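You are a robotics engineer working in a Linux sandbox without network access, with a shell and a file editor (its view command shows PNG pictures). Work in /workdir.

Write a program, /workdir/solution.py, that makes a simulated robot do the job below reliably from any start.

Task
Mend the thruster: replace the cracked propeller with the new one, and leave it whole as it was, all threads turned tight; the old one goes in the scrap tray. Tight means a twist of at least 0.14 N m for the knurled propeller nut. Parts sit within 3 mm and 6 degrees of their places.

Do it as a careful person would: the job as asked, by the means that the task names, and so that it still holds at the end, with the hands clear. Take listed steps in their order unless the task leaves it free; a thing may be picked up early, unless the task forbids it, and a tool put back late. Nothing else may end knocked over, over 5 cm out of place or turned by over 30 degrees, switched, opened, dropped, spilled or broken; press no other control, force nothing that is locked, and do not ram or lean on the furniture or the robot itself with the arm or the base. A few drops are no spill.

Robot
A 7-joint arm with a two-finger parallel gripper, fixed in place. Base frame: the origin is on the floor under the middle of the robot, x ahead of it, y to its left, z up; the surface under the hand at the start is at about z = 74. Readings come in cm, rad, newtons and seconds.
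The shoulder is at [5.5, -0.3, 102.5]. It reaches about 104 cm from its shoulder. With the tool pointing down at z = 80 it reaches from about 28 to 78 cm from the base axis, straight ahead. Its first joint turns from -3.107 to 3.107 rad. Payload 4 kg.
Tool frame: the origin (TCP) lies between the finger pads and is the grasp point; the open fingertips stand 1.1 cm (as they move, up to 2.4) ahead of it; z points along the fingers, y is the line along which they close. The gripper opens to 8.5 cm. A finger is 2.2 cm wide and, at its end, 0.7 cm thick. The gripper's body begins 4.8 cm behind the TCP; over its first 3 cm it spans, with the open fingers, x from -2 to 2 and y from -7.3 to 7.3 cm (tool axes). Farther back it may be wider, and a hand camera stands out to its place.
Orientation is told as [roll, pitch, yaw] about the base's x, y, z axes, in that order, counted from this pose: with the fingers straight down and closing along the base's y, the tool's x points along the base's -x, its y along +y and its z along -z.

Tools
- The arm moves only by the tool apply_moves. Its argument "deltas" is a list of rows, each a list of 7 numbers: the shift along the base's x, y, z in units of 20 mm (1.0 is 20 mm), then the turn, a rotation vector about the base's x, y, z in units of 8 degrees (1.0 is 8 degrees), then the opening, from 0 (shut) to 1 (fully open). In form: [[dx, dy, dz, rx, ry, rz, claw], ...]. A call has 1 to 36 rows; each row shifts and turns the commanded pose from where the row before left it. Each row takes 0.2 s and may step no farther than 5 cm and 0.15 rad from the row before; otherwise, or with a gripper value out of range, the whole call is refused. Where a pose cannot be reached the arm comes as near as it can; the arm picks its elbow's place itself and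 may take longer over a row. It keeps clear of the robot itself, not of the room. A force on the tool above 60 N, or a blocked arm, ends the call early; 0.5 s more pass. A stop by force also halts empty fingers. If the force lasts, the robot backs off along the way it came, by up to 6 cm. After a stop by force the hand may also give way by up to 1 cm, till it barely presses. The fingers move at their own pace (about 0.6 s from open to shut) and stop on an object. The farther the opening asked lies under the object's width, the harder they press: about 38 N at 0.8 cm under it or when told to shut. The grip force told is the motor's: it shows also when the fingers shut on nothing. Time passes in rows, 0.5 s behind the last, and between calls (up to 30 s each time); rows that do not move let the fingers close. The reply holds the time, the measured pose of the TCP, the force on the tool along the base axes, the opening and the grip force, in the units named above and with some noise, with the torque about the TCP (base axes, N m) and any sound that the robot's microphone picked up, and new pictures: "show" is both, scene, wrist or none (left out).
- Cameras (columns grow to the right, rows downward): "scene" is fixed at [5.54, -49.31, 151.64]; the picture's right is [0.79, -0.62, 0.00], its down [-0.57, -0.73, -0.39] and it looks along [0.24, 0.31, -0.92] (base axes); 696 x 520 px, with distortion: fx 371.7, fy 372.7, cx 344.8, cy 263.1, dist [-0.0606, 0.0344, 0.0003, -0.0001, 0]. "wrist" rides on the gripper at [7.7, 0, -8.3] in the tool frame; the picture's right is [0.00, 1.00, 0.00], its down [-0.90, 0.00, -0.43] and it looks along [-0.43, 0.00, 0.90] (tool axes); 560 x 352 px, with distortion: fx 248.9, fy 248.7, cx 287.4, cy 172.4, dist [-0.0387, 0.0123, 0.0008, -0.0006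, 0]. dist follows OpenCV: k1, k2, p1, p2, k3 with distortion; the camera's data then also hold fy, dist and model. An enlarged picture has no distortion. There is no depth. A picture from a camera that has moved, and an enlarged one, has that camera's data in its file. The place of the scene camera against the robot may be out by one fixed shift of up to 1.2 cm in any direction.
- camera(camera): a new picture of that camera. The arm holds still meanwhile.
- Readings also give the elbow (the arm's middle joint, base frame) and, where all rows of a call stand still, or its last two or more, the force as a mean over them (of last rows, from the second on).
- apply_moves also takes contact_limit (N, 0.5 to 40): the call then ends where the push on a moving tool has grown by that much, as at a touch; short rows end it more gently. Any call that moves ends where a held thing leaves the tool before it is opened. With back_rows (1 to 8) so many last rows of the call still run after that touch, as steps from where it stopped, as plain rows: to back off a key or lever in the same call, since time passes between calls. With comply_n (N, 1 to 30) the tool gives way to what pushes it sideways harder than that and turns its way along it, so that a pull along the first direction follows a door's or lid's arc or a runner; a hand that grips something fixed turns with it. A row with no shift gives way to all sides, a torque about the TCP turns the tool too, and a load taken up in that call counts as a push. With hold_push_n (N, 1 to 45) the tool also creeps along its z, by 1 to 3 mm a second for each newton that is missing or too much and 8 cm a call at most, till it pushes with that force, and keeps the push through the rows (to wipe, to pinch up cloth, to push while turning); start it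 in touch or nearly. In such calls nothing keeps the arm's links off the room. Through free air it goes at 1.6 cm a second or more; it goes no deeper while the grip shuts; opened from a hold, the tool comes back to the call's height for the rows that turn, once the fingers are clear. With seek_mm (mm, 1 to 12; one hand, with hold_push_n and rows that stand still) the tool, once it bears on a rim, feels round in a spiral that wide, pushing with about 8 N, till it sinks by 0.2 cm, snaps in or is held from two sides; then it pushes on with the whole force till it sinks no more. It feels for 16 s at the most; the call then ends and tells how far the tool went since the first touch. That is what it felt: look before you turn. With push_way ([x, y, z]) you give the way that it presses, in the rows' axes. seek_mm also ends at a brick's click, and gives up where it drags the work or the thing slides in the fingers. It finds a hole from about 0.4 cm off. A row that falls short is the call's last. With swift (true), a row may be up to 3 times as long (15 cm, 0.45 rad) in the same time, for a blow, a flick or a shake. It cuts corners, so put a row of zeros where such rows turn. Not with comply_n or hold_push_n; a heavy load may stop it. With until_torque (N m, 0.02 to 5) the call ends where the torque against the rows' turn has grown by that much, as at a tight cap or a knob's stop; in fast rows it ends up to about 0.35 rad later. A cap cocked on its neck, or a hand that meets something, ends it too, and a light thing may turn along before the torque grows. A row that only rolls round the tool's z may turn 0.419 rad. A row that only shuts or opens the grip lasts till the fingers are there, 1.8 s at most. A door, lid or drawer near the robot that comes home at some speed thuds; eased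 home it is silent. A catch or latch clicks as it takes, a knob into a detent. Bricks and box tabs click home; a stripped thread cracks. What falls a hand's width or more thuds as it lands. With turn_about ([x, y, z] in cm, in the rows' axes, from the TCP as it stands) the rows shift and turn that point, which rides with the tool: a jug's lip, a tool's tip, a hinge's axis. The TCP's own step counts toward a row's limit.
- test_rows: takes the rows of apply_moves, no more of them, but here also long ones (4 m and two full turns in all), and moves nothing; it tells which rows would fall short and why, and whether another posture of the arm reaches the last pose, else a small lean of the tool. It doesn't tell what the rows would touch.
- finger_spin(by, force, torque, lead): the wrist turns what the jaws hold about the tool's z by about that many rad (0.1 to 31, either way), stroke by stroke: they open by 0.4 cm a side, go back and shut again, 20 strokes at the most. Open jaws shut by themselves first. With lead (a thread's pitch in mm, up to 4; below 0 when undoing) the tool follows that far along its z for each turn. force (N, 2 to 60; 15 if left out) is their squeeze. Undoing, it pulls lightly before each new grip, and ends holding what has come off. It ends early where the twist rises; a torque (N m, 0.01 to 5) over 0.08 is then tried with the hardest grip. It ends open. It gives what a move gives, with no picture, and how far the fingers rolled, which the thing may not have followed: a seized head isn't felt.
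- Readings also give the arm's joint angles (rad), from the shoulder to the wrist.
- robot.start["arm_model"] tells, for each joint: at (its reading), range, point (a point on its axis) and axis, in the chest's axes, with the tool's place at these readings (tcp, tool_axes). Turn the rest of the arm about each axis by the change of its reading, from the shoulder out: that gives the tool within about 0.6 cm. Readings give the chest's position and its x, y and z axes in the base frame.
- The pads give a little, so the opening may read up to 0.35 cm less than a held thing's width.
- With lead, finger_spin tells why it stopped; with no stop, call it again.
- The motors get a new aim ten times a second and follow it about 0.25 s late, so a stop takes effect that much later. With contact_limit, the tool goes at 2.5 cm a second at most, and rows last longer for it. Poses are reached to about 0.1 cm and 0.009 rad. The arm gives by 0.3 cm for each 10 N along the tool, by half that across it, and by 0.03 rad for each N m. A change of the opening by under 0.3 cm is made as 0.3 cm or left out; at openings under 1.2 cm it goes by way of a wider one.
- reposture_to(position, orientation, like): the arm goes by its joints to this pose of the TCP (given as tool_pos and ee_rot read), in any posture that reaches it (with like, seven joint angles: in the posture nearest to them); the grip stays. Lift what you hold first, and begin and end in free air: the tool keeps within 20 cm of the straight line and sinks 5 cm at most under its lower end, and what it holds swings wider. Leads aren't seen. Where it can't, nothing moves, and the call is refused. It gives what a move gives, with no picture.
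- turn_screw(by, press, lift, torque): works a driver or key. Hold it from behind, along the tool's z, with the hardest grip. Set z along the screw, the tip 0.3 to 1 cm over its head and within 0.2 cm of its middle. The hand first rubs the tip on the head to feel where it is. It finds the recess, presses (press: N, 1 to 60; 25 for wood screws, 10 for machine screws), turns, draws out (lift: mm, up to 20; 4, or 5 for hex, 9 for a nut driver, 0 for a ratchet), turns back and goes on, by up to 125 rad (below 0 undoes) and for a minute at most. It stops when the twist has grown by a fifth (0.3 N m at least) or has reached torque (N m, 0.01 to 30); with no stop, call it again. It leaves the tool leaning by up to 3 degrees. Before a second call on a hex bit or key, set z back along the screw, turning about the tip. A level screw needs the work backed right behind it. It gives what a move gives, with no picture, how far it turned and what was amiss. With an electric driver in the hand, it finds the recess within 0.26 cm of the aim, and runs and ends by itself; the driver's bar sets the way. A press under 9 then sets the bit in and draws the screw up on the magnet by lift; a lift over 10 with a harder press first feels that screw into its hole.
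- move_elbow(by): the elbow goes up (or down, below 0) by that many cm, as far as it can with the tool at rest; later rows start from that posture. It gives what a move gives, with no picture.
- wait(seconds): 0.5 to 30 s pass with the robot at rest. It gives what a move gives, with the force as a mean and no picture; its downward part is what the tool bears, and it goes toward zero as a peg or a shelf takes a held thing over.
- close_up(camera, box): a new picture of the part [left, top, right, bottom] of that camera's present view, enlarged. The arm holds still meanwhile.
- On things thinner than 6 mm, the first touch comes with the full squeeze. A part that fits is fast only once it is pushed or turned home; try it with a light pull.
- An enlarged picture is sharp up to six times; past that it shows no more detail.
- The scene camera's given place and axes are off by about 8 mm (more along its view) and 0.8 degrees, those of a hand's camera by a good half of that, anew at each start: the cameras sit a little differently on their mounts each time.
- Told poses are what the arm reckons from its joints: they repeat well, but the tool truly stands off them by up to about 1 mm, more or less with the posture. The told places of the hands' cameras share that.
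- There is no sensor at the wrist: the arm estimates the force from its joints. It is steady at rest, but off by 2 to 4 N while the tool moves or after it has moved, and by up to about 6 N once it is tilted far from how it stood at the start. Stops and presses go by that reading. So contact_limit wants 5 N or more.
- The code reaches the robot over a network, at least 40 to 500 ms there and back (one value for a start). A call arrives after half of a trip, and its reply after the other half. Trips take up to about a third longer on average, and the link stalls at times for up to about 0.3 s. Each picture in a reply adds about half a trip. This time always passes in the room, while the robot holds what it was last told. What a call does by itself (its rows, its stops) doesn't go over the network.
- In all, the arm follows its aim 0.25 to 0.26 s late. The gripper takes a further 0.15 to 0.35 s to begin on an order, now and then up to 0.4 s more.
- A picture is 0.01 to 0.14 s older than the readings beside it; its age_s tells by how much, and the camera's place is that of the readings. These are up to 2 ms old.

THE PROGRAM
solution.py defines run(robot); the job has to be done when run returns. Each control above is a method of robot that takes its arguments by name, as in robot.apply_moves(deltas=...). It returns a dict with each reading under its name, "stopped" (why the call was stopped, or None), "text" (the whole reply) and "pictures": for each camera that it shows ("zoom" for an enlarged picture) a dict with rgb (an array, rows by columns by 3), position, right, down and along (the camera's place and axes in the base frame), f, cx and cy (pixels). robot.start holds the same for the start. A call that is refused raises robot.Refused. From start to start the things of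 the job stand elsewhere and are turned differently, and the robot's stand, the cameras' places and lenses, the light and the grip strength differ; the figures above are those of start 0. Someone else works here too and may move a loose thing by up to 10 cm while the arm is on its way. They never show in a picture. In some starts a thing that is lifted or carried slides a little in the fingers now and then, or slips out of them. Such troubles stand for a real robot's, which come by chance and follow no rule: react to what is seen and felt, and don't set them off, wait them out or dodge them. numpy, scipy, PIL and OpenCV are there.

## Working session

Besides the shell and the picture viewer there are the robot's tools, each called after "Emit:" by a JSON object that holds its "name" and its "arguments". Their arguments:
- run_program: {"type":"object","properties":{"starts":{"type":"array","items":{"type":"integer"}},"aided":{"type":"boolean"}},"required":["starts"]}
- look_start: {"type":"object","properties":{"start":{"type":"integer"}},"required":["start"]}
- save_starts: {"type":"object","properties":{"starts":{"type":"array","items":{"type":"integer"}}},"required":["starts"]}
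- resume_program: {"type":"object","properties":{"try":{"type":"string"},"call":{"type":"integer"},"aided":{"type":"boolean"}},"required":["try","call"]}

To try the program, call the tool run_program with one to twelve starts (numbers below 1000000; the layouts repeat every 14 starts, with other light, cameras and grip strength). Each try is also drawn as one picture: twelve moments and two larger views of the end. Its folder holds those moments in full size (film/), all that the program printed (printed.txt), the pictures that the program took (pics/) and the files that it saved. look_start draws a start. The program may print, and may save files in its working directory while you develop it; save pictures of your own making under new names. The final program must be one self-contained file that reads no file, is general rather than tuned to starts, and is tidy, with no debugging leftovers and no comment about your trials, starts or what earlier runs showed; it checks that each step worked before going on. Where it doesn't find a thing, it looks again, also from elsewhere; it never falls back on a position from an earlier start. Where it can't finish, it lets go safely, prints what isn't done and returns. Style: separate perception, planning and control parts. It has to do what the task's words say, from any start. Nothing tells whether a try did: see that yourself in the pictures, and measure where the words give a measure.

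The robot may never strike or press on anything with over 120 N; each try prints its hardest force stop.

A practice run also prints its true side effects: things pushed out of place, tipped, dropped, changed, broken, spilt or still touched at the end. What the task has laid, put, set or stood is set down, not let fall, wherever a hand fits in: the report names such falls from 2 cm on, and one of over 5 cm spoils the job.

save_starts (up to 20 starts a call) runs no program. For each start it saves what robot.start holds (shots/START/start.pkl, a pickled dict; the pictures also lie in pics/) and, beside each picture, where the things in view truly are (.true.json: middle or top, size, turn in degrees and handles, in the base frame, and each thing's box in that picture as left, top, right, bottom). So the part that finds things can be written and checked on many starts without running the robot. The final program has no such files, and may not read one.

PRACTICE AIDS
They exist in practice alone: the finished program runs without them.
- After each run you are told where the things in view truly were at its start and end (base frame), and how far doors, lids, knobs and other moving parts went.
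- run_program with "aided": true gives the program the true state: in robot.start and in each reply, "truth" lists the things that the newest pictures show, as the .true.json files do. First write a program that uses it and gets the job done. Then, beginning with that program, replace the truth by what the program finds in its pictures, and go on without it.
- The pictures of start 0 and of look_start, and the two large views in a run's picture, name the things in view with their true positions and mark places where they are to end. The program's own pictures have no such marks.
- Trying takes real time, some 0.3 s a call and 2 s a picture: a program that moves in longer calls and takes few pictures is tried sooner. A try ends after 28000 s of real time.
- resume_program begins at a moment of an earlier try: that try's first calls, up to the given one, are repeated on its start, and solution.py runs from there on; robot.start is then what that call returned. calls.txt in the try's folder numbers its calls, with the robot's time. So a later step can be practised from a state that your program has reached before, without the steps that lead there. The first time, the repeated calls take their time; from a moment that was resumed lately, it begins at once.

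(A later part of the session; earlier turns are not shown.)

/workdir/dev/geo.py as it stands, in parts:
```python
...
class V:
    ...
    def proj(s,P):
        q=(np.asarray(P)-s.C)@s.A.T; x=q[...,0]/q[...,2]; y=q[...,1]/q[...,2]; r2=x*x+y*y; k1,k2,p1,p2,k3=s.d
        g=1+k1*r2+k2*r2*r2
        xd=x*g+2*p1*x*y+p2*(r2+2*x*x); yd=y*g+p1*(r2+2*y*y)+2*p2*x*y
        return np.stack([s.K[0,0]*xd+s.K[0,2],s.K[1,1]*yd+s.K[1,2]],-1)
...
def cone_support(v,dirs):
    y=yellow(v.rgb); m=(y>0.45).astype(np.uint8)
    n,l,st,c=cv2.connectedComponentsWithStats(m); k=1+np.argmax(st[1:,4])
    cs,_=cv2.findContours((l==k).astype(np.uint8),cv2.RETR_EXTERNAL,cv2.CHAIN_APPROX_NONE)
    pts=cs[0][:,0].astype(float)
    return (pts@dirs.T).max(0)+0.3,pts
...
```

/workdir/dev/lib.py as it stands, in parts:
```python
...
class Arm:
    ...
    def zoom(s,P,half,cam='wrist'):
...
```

```bash
cd /workdir; ls; ls dev runs; cat dev/lib.py; cat dev/geo.py
```

```text
dev
pics
runs
shots
solution.py
start0
dev:
cal0.npy
e1.py
e10.py
e11.py
e2.py
e3.py
e4.py
e5.py
e6.py
e7.py
e8.py
e9.py
geo.py
last.sh
lib.py
m.png
mont.py
sc0.png
sc1.png
sc2.png

runs:
002_start1
003_start2
004_start0
005_start0
006_start0
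007_start0
008_start0
009_start0
010_start0
011_start0
012_start0
013_start0
014_start0
015_start0
015_start11
import numpy as np, pickle
from scipy.spatial.transform import Rotation as Rot
R0=np.diag([-1.,1,-1])
def Rof(rpy): return Rot.from_euler('xyz',rpy).as_matrix()@R0
def Ryaw(y): return Rof([0,0,y])
LOG=[]
class Arm:
    def __init__(s,robot):
        s.r=robot; s.last=robot.start; s.claw=min(1,s.last['width']/8.5); s.ap=s.p; s.aR=s.R
    @property
    def p(s): return np.array(s.last['tool_pos'],float)
    @property
    def R(s): return Rof(s.last['ee_rot'])
    def note(s,tag,r):
        if 'tool_pos' in r: s.last=r
        t=r['text'].split('\n')
        extra=[l for l in t if not l.startswith(('t:','tool_pos','ee_rot','ft_force','wrist_torque','width','grip_force','joint angles','elbow','chest'))]
        print(tag.replace('apply_moves',''),'t',r.get('t'),'p',r.get('tool_pos'),'rot',r.get('ee_rot'),'F',r.get('ft_force'),'T',r.get('wrist_torque'),'w',r.get('width'),'g',r.get('grip_force'),'j7',r.get('joint angles',[0])[-1],'stop',r.get('stopped'),'|',' '.join(l for l in extra if not l.startswith('joints allow')))
        return r
    def call(s,name,**k): return s.note(name+str({a:b for a,b in k.items() if a!='deltas'}),getattr(s.r,name)(**k))
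    def go(s,p=None,R=None,claw=None,step=3.0,hold=0,**k):
        p=s.ap if p is None else np.array(p,float); R=s.aR if R is None else R
        if claw is not None: s.claw=claw
        d=p-s.ap; w=Rot.from_matrix(R@s.aR.T).as_rotvec(); s.ap=p; s.aR=R
        n=max(1,int(np.ceil(max(np.linalg.norm(d)/step,np.linalg.norm(w)/0.14))))
        rows=[[*(d/n/2),*(np.degrees(w)/n/8),s.claw]]*n+[[0]*6+[s.claw]]*hold
        rows=[[float(x) for x in r] for r in rows]
        while rows:
            r=s.call('apply_moves',deltas=rows[:36],**k); rows=rows[36:]
            if r['stopped']:
                s.ap=p-d*max(0,(p-s.p)@d)/(d@d); break
        return r
    def rel(s,d,n=1,rz=0,claw=None,hold=0,**k):
        if claw is not None: s.claw=claw
        s.ap=s.ap+d; s.aR=Rot.from_rotvec([0,0,rz]).as_matrix()@s.aR
        rows=[[d[0]/n/2,d[1]/n/2,d[2]/n/2,0,0,np.degrees(rz)/8/n,s.claw]]*n+[[0]*6+[s.claw]]*hold
        return s.call('apply_moves',deltas=[[float(x) for x in r] for r in rows],**k)
    def grip(s,claw,**k): return s.rel([0,0,0],claw=claw,**k)
    def zoom(s,P,half,cam='wrist'):
        st=s.r.camera(camera='scene')['pictures']['scene'] if cam=='scene' else None
        if cam=='wrist':
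            R=s.R; C=s.p+R@np.array([7.7,0,-8.3]); A=np.array([[0,1,0],[-.902,0,-.431],[-.431,0,.902]])@R.T
            f,cx,cy,W,H=248.9,287.4,172.4,560,352
        else:
            C=st['position'];A=np.array([st['right'],st['down'],st['along']]);f,cx,cy=st['f'],st['cx'],st['cy'];W,H=696,520
        q=A@(np.array(P)-C); u=cx+f*q[0]/q[2]; v=cy+f*q[1]/q[2]
        hh=max(f*half/q[2],H/12); hw=hh*W/H
        u=np.clip(u,hw,W-hw); v=np.clip(v,hh,H-hh)
        r=s.r.close_up(camera=cam,box=[int(u-hw),int(v-hh),int(u+hw),int(v+hh)])
        LOG.append((dict(s.last,pictures=None),r))
        return r
def truth(r,name):
    for t in r['truth']:
        if t['name']==name: return t
def show(r,*names):
    for t in r.get('truth',[]):
        if not names or any(n in t['name'] for n in names): print('   TRUE',t['name'],t.get('centre',t.get('top')),t.get('yaw'),t.get('tilt'),t.get('foot_top_z'))
import numpy as np, cv2, json, glob
from scipy.spatial.transform import Rotation as Rot
from scipy.optimize import least_squares
class V:
    def __init__(s,path,m=np.zeros(6)):
        s.path=path; j=json.load(open(path[:-4]+'.json')); s.j=j
        s.rgb=cv2.imread(path)[:,:,::-1].copy()
        s.C0=np.array(j['position']); s.A0=np.array([j['right'],j['down'],j['along']])
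        s.K=np.array([[j['f'],0,j['cx']],[0,j.get('fy',j['f']),j['cy']],[0,0,1.]]); s.d=np.array(j.get('dist',[0,0,0,0,0]),float)
        s.set(m)
    def set(s,m):
        s.C=s.C0+s.A0.T@m[:3]; s.A=Rot.from_rotvec(m[3:6]).as_matrix()@s.A0; return s
    def proj(s,P):
        q=(np.asarray(P)-s.C)@s.A.T; x=q[...,0]/q[...,2]; y=q[...,1]/q[...,2]; r2=x*x+y*y; k1,k2,p1,p2,k3=s.d
        g=1+k1*r2+k2*r2*r2
        xd=x*g+2*p1*x*y+p2*(r2+2*x*x); yd=y*g+p1*(r2+2*y*y)+2*p2*x*y
        return np.stack([s.K[0,0]*xd+s.K[0,2],s.K[1,1]*yd+s.K[1,2]],-1)
    def ray(s,uv):
        n=cv2.undistortPoints(np.array(uv,float).reshape(-1,1,2),s.K,s.d).reshape(-1,2)
        return np.c_[n,np.ones(len(n))]@s.A
    def plane(s,uv,z):
        r=s.ray(uv); return s.C+r*((z-s.C[2])/r[:,2])[:,None]
def yellow(rgb):
    f=cv2.GaussianBlur(rgb.astype(np.float32),(0,0),0.8); r,g,b=f[...,0],f[...,1],f[...,2]
    return (g-b)/(g+10)*(g>0.62*r)
def cone_support(v,dirs):
    y=yellow(v.rgb); m=(y>0.45).astype(np.uint8)
    n,l,st,c=cv2.connectedComponentsWithStats(m); k=1+np.argmax(st[1:,4])
    cs,_=cv2.findContours((l==k).astype(np.uint8),cv2.RETR_EXTERNAL,cv2.CHAIN_APPROX_NONE)
    pts=cs[0][:,0].astype(float)
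    return (pts@dirs.T).max(0)+0.3,pts
if __name__=='__main__':
    fs=sorted(glob.glob('runs/015_start0/pics/*zoom.png'))+['runs/004_start0/pics/005_zoom.png','runs/004_start0/pics/008_zoom.png','runs/005_start0/pics/006_zoom.png']
    vs=[V(f) for f in fs]
    a=np.linspace(0,2*np.pi,48,endpoint=False); dirs=np.c_[np.cos(a),np.sin(a)]
    obs=[cone_support(v,dirs)[0] for v in vs]
    hs=np.array([0,.4,.8,1.2,1.5,1.8,2.05,2.3,2.5]); r0=np.array([1,1,1,.95,.88,.77,.65,.5,.3])
    def pts(X,rs,top):
        P=np.concatenate([np.c_[r*np.cos(a),r*np.sin(a),np.full(48,h)] for r,h in zip(rs,hs)]+[[[0,0,top]]])
        return P+X
    def res(x):
        P=pts(x[6:9],x[9:18],x[18])
        return np.concatenate([((v.set(x[:6]).proj(P)@dirs.T).max(0)-o) for v,o in zip(vs,obs)]+[(x[9:18]-r0)*3])
    x=np.r_[np.zeros(6),45.1,-52.2,84.3,r0,2.62]
    s=least_squares(res,x,loss='soft_l1'); np.set_printoptions(precision=3,suppress=True,linewidth=200)
    print(s.x); r=res(s.x)[:-9].reshape(len(vs),-1)
    for f,q in zip(fs,r): print(f,q.std().round(2),q.mean().round(2),abs(q).max().round(2))
    np.save('dev/cal0.npy',s.x)
```

View /workdir/start0/pics/000_wrist.png

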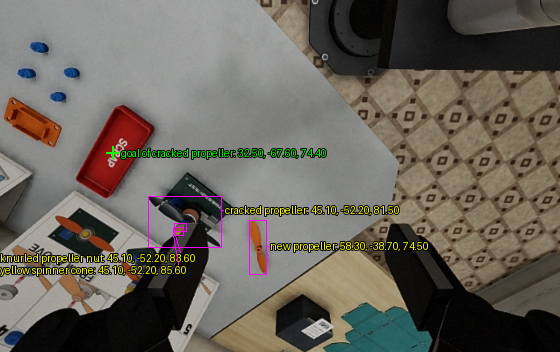

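View /workdir/start0/pics/000_scene.png

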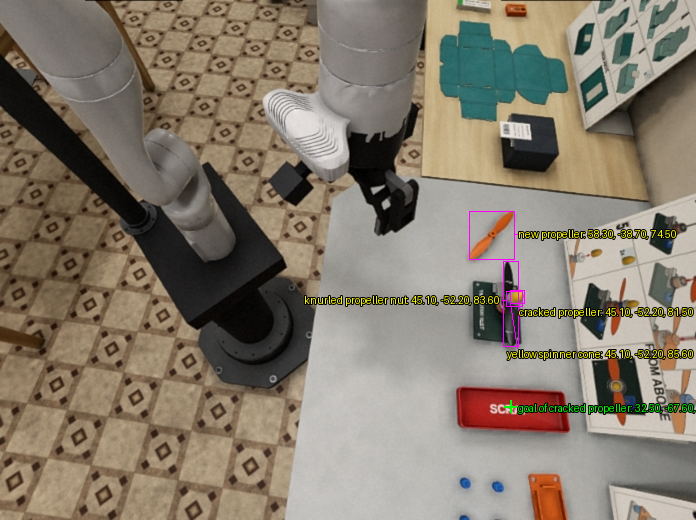

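```bash
cd /workdir; python dev/geo.py; cat dev/e11.py; cat dev/mont.py; cat dev/last.sh; cat shots/0/pics/*wrist*.true.json | head -c 5000
```

```text
[ -0.357  -0.15    0.096  -0.002   0.007   0.002  45.085 -52.247  84.265   0.974   0.985   0.988   0.979   0.934   0.859   0.748   0.617   0.444   2.83 ]
runs/015_start0/pics/003_zoom.png 2.46 -0.23 5.17
runs/015_start0/pics/006_zoom.png 1.18 -0.03 3.59
runs/015_start0/pics/008_zoom.png 5.92 -2.45 18.56
runs/015_start0/pics/011_zoom.png 3.24 -1.74 10.79
runs/015_start0/pics/013_zoom.png 0.81 -0.13 1.93
runs/015_start0/pics/016_zoom.png 1.41 -0.29 3.4
runs/015_start0/pics/018_zoom.png 0.83 0.08 1.81
runs/015_start0/pics/022_zoom.png 0.58 0.16 1.29
runs/015_start0/pics/024_zoom.png 0.56 0.38 1.6
runs/015_start0/pics/028_zoom.png 0.73 0.12 1.93
runs/015_start0/pics/031_zoom.png 1.36 0.01 3.38
runs/004_start0/pics/005_zoom.png 1.73 -0.0 3.18
runs/004_start0/pics/008_zoom.png 5.0 -2.23 15.48
runs/005_start0/pics/006_zoom.png 0.95 0.11 2.2
def run(robot):
    a=Arm(robot)
    c=truth(robot.start,'yellow spinner cone'); S=np.array([*c['centre'][:2],0]); yaw=np.radians(c['yaw'])+np.pi
    n=np.array([-np.sin(yaw),np.cos(yaw),0]); t=np.array([np.cos(yaw),np.sin(yaw),0])
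    a.go(S+8*n+[0,0,100],Ryaw(yaw),show='wrist')
    for dy,off,z in ((0,0*n,91),(0,5*n,95),(np.pi/2,0*n,91),(np.pi/2,5*t,96),(np.pi/2,-5*t+3*n,93),(np.pi,0*n,91),(np.pi,4*n,96)):
        a.go(S+off+[0,0,z],Ryaw(yaw+dy),show='wrist',hold=1)
        a.zoom(S+[0,0,85],2.2)
    a.go(S+10*n+[0,0,96],Ryaw(yaw+np.pi/2))
    for ang in (0.5,0.9):
        R=Rot.from_rotvec(-t*ang).as_matrix()@Ryaw(yaw+np.pi/2)
        if R[:,2]@n>0: R=Rot.from_rotvec(t*ang).as_matrix()@Ryaw(yaw+np.pi/2)
        a.go(S+[0,0,84]-R[:,2]*13,R,show='wrist',hold=1)
        a.zoom(S+[0,0,84],3.5)
    a.go(S+10*n+[0,0,96],Ryaw(yaw))
    for ang in (0.6,1.1):
        R=Rot.from_rotvec(-t*ang).as_matrix()@Ryaw(yaw)
        if R[:,2]@n>0: R=Rot.from_rotvec(t*ang).as_matrix()@Ryaw(yaw)
        a.go(S+[0,0,85]-R[:,2]*13,R,show='wrist',hold=1)
        a.zoom(S+[0,0,84],3.5)
import sys
from PIL import Image, ImageDraw
out=sys.argv[1]; cols=int(sys.argv[2]); fs=sys.argv[3:]
ims=[Image.open(f).convert('RGB') for f in fs]
w=max(i.width for i in ims);h=max(i.height for i in ims)
rows=(len(ims)+cols-1)//cols
W=Image.new('RGB',(w*cols,h*rows))
for k,(i,f) in enumerate(zip(ims,fs)):
    ImageDraw.Draw(i).text((3,3),f[-34:],fill=(255,0,255))
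    W.paste(i,(w*(k%cols),h*(k//cols)))
W.save(out)
#!/bin/bash
# print + montage of the last run
d=${1:-$(ls -d /workdir/runs/* | tail -1)}
echo $d; cat $d/printed.txt | cut -c1-600
python3 /workdir/dev/mont.py /workdir/dev/m.png 3 $(ls $d/pics/*.png | grep -v 000_)
{"time_s": 0.0, "things": [{"name": "new propeller", "centre": [58.3, -38.7, 74.5], "size": [17.8, 2.4, 1.1], "yaw": -173.0, "tilt": 0, "foot_top_z": [74.0, 75.1], "box": [249, 220, 266, 274]}, {"name": "knurled propeller nut", "centre": [45.1, -52.2, 83.6], "size": [2.8, 2.8, 1.3], "yaw": -135.0, "tilt": 0, "foot_top_z": [82.9, 84.2], "box": [174, 223, 186, 231]}, {"name": "yellow spinner cone", "centre": [45.1, -52.2, 85.6], "size": [2.0, 2.0, 2.6], "yaw": -135.0, "tilt": 0, "foot_top_z": [84.3, 87.0], "box": [173, 227, 183, 235]}, {"name": "cracked propeller", "centre": [45.1, -52.2, 81.5], "size": [17.8, 2.4, 1.1], "yaw": -135.0, "tilt": 0, "foot_top_z": [81.0, 82.1], "box": [148, 196, 221, 247]}, {"name": "scrap tray", "top": [32.5, -67.6, 74.4], "size": [20.4, 6.9], "yaw": -42.0}]}
```

```bash
cd /workdir; cat > dev/v1.py <<'E'
import sys; sys.path.insert(0,'dev')
from geo import *
x=np.load('dev/cal0.npy')
fs=sorted(glob.glob('runs/015_start0/pics/*zoom.png'))+['runs/004_start0/pics/005_zoom.png','runs/004_start0/pics/008_zoom.png']
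a=np.linspace(0,2*np.pi,48,endpoint=False); dirs=np.c_[np.cos(a),np.sin(a)]
hs=np.array([0,.4,.8,1.2,1.5,1.8,2.05,2.3,2.5])
P=np.concatenate([np.c_[r*np.cos(a),r*np.sin(a),np.full(48,h)] for r,h in zip(x[9:18],hs)]+[[[0,0,x[18]]]])+x[6:9]
ims=[]
for f in fs:
    v=V(f,x[:6]); im=v.rgb[:,:,::-1].copy()
    h=cv2.convexHull(v.proj(P).astype(np.float32))
    cv2.polylines(im,[(h*16).astype(np.int32)],True,(255,0,255),1,cv2.LINE_AA,4)
    o,pts=cone_support(v,dirs)
    for p in pts.astype(int): im[p[1],p[0]]=(0,255,0)
    cv2.putText(im,f[5:],(5,15),0,0.5,(255,255,0),1)
    ims.append(im)
while len(ims)%3: ims.append(ims[0]*0)
cv2.imwrite('dev/m.png',np.vstack([np.hstack(ims[i:i+3]) for i in range(0,len(ims),3)]))
E
python dev/v1.py
```

```text
(no output)
```

View /workdir/dev/m.png

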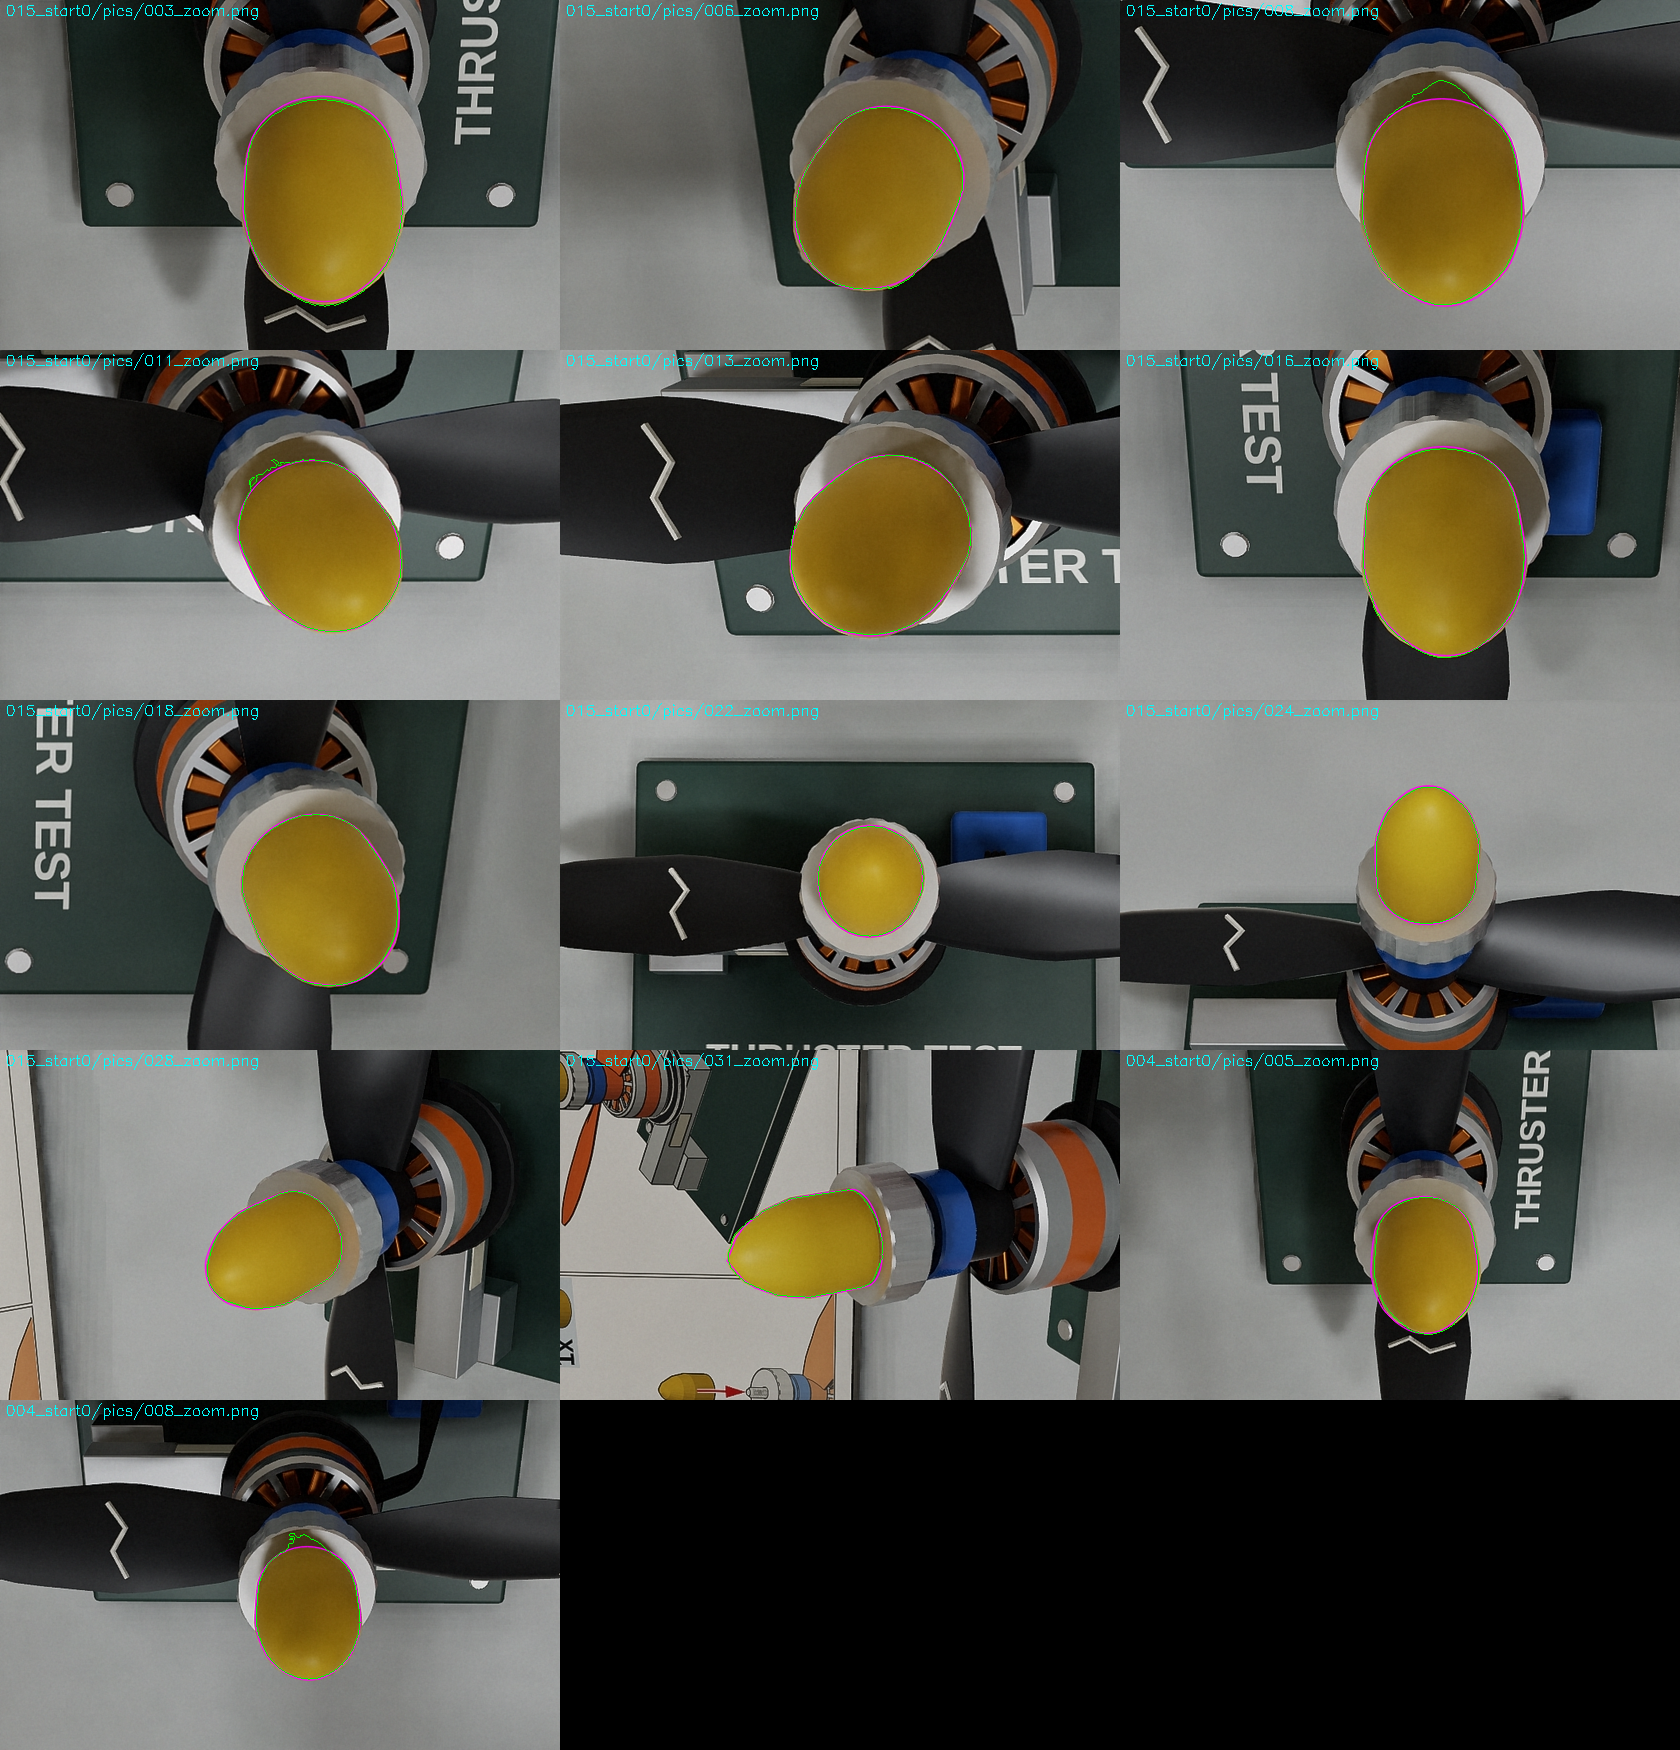

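```bash
cd /workdir; for d in runs/00[4-9]* runs/01[0-4]*; do echo $d $(ls $d/pics/*.png | wc -l) $(ls $d/pics | grep zoom.png | tr '\n' ' '); done; python dev/mont.py dev/m.png 3 $(ls runs/008_start0/pics/*zoom.png runs/010_start0/pics/*zoom.png | head -15)
```

```text
runs/004_start0 16 003_zoom.png 005_zoom.png 008_zoom.png
runs/005_start0 6 006_zoom.png 009_zoom.png 017_zoom.png 018_zoom.png
runs/006_start0 5 020_zoom.png 026_zoom.png 031_zoom.png 035_zoom.png 038_zoom.png
runs/007_start0 6 042_zoom.png 045_zoom.png 048_zoom.png 051_zoom.png 054_zoom.png 057_zoom.png
runs/008_start0 24 063_zoom.png 068_zoom.png 071_zoom.png 074_zoom.png 079_zoom.png 081_zoom.png 085_zoom.png 088_zoom.png 092_zoom.png 095_zoom.png 097_zoom.png 099_zoom.png 107_zoom.png 110_zoom.png 113_zoom.png 116_zoom.png 119_zoom.png
runs/009_start0 2 167_zoom.png
runs/010_start0 10 124_zoom.png 127_zoom.png 138_zoom.png 149_zoom.png 151_zoom.png 157_zoom.png 162_zoom.png 168_zoom.png
runs/011_start0 8 185_zoom.png 189_zoom.png 194_zoom.png 199_zoom.png 204_zoom.png 209_zoom.png 215_zoom.png 220_zoom.png
runs/012_start0 10 222_zoom.png 227_zoom.png 229_zoom.png 231_zoom.png 234_zoom.png 236_zoom.png 238_zoom.png 241_zoom.png 243_zoom.png 246_zoom.png
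runs/013_start0 1 248_zoom.png
runs/014_start0 8 260_zoom.png 263_zoom.png 265_zoom.png 272_zoom.png 285_zoom.png 288_zoom.png
```

View /workdir/dev/m.png

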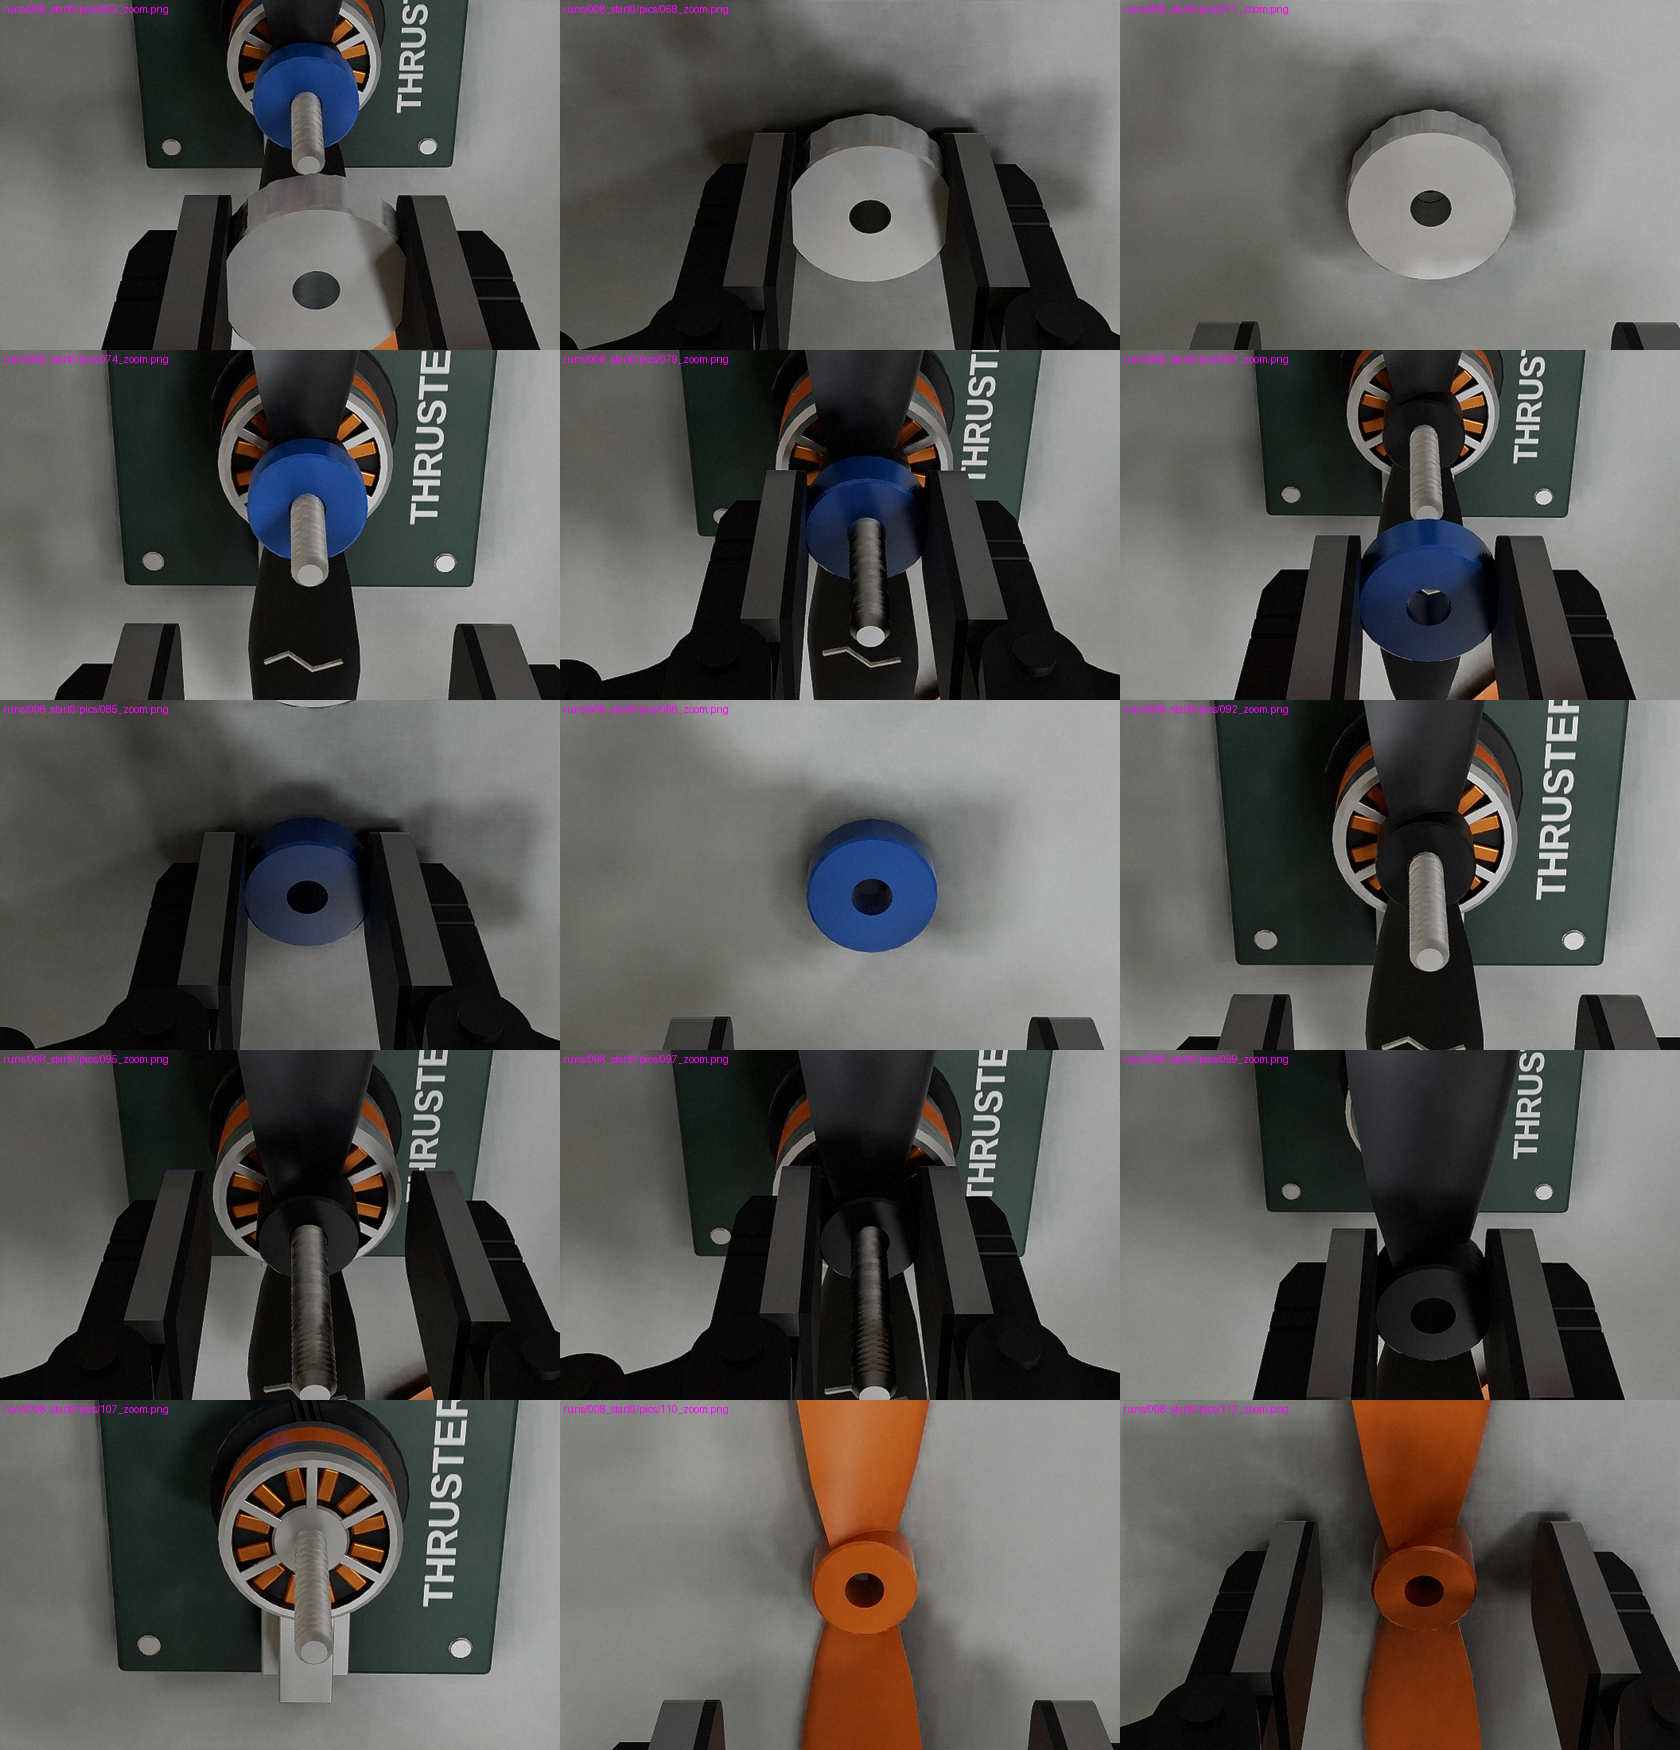

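```bash
cd /workdir; cat > dev/v2.py <<'E'
import sys; sys.path.insert(0,'dev')
from geo import *
x=np.load('dev/cal0.npy'); S=x[6:9].copy()
yaw=np.radians(-135); ex=np.array([np.cos(yaw),np.sin(yaw),0]); ey=np.array([-np.sin(yaw),np.cos(yaw),0])
def rect(v,z,half=10,res=28):
    g=(np.arange(2*half*res)+.5)/res-half
    P=np.array([S[0],S[1],z])+g[None,:,None]*ex-g[:,None,None]*ey
    uv=v.proj(P).astype(np.float32)
    im=cv2.remap(v.rgb[:,:,::-1],uv[...,0],uv[...,1],cv2.INTER_CUBIC)
    im=(255*(im/255.)**0.7).astype(np.uint8)
    for k in range(-half+2,half,2):
        for l in range(-half+2,half,2): cv2.circle(im,(int((k+half)*res),int((l+half)*res)),1,(255,0,255),-1)
    cv2.putText(im,v.path[5:],(5,15),0,0.5,(255,255,0),1)
    return im
fs=sorted(glob.glob('runs/015_start0/pics/*wrist.png'))[1:]
print(fs)
ims=[rect(V(f,x[:6]),float(sys.argv[1])) for f in fs[:9]]
cv2.imwrite('dev/m.png',np.vstack([np.hstack(ims[i:i+3]) for i in range(0,len(ims),3)]))
E
python dev/v2.py 75.0
```

```text
['runs/015_start0/pics/001_wrist.png', 'runs/015_start0/pics/002_wrist.png', 'runs/015_start0/pics/004_wrist.png', 'runs/015_start0/pics/007_wrist.png', 'runs/015_start0/pics/009_wrist.png', 'runs/015_start0/pics/012_wrist.png', 'runs/015_start0/pics/014_wrist.png', 'runs/015_start0/pics/017_wrist.png', 'runs/015_start0/pics/021_wrist.png', 'runs/015_start0/pics/023_wrist.png', 'runs/015_start0/pics/027_wrist.png', 'runs/015_start0/pics/029_wrist.png']
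```

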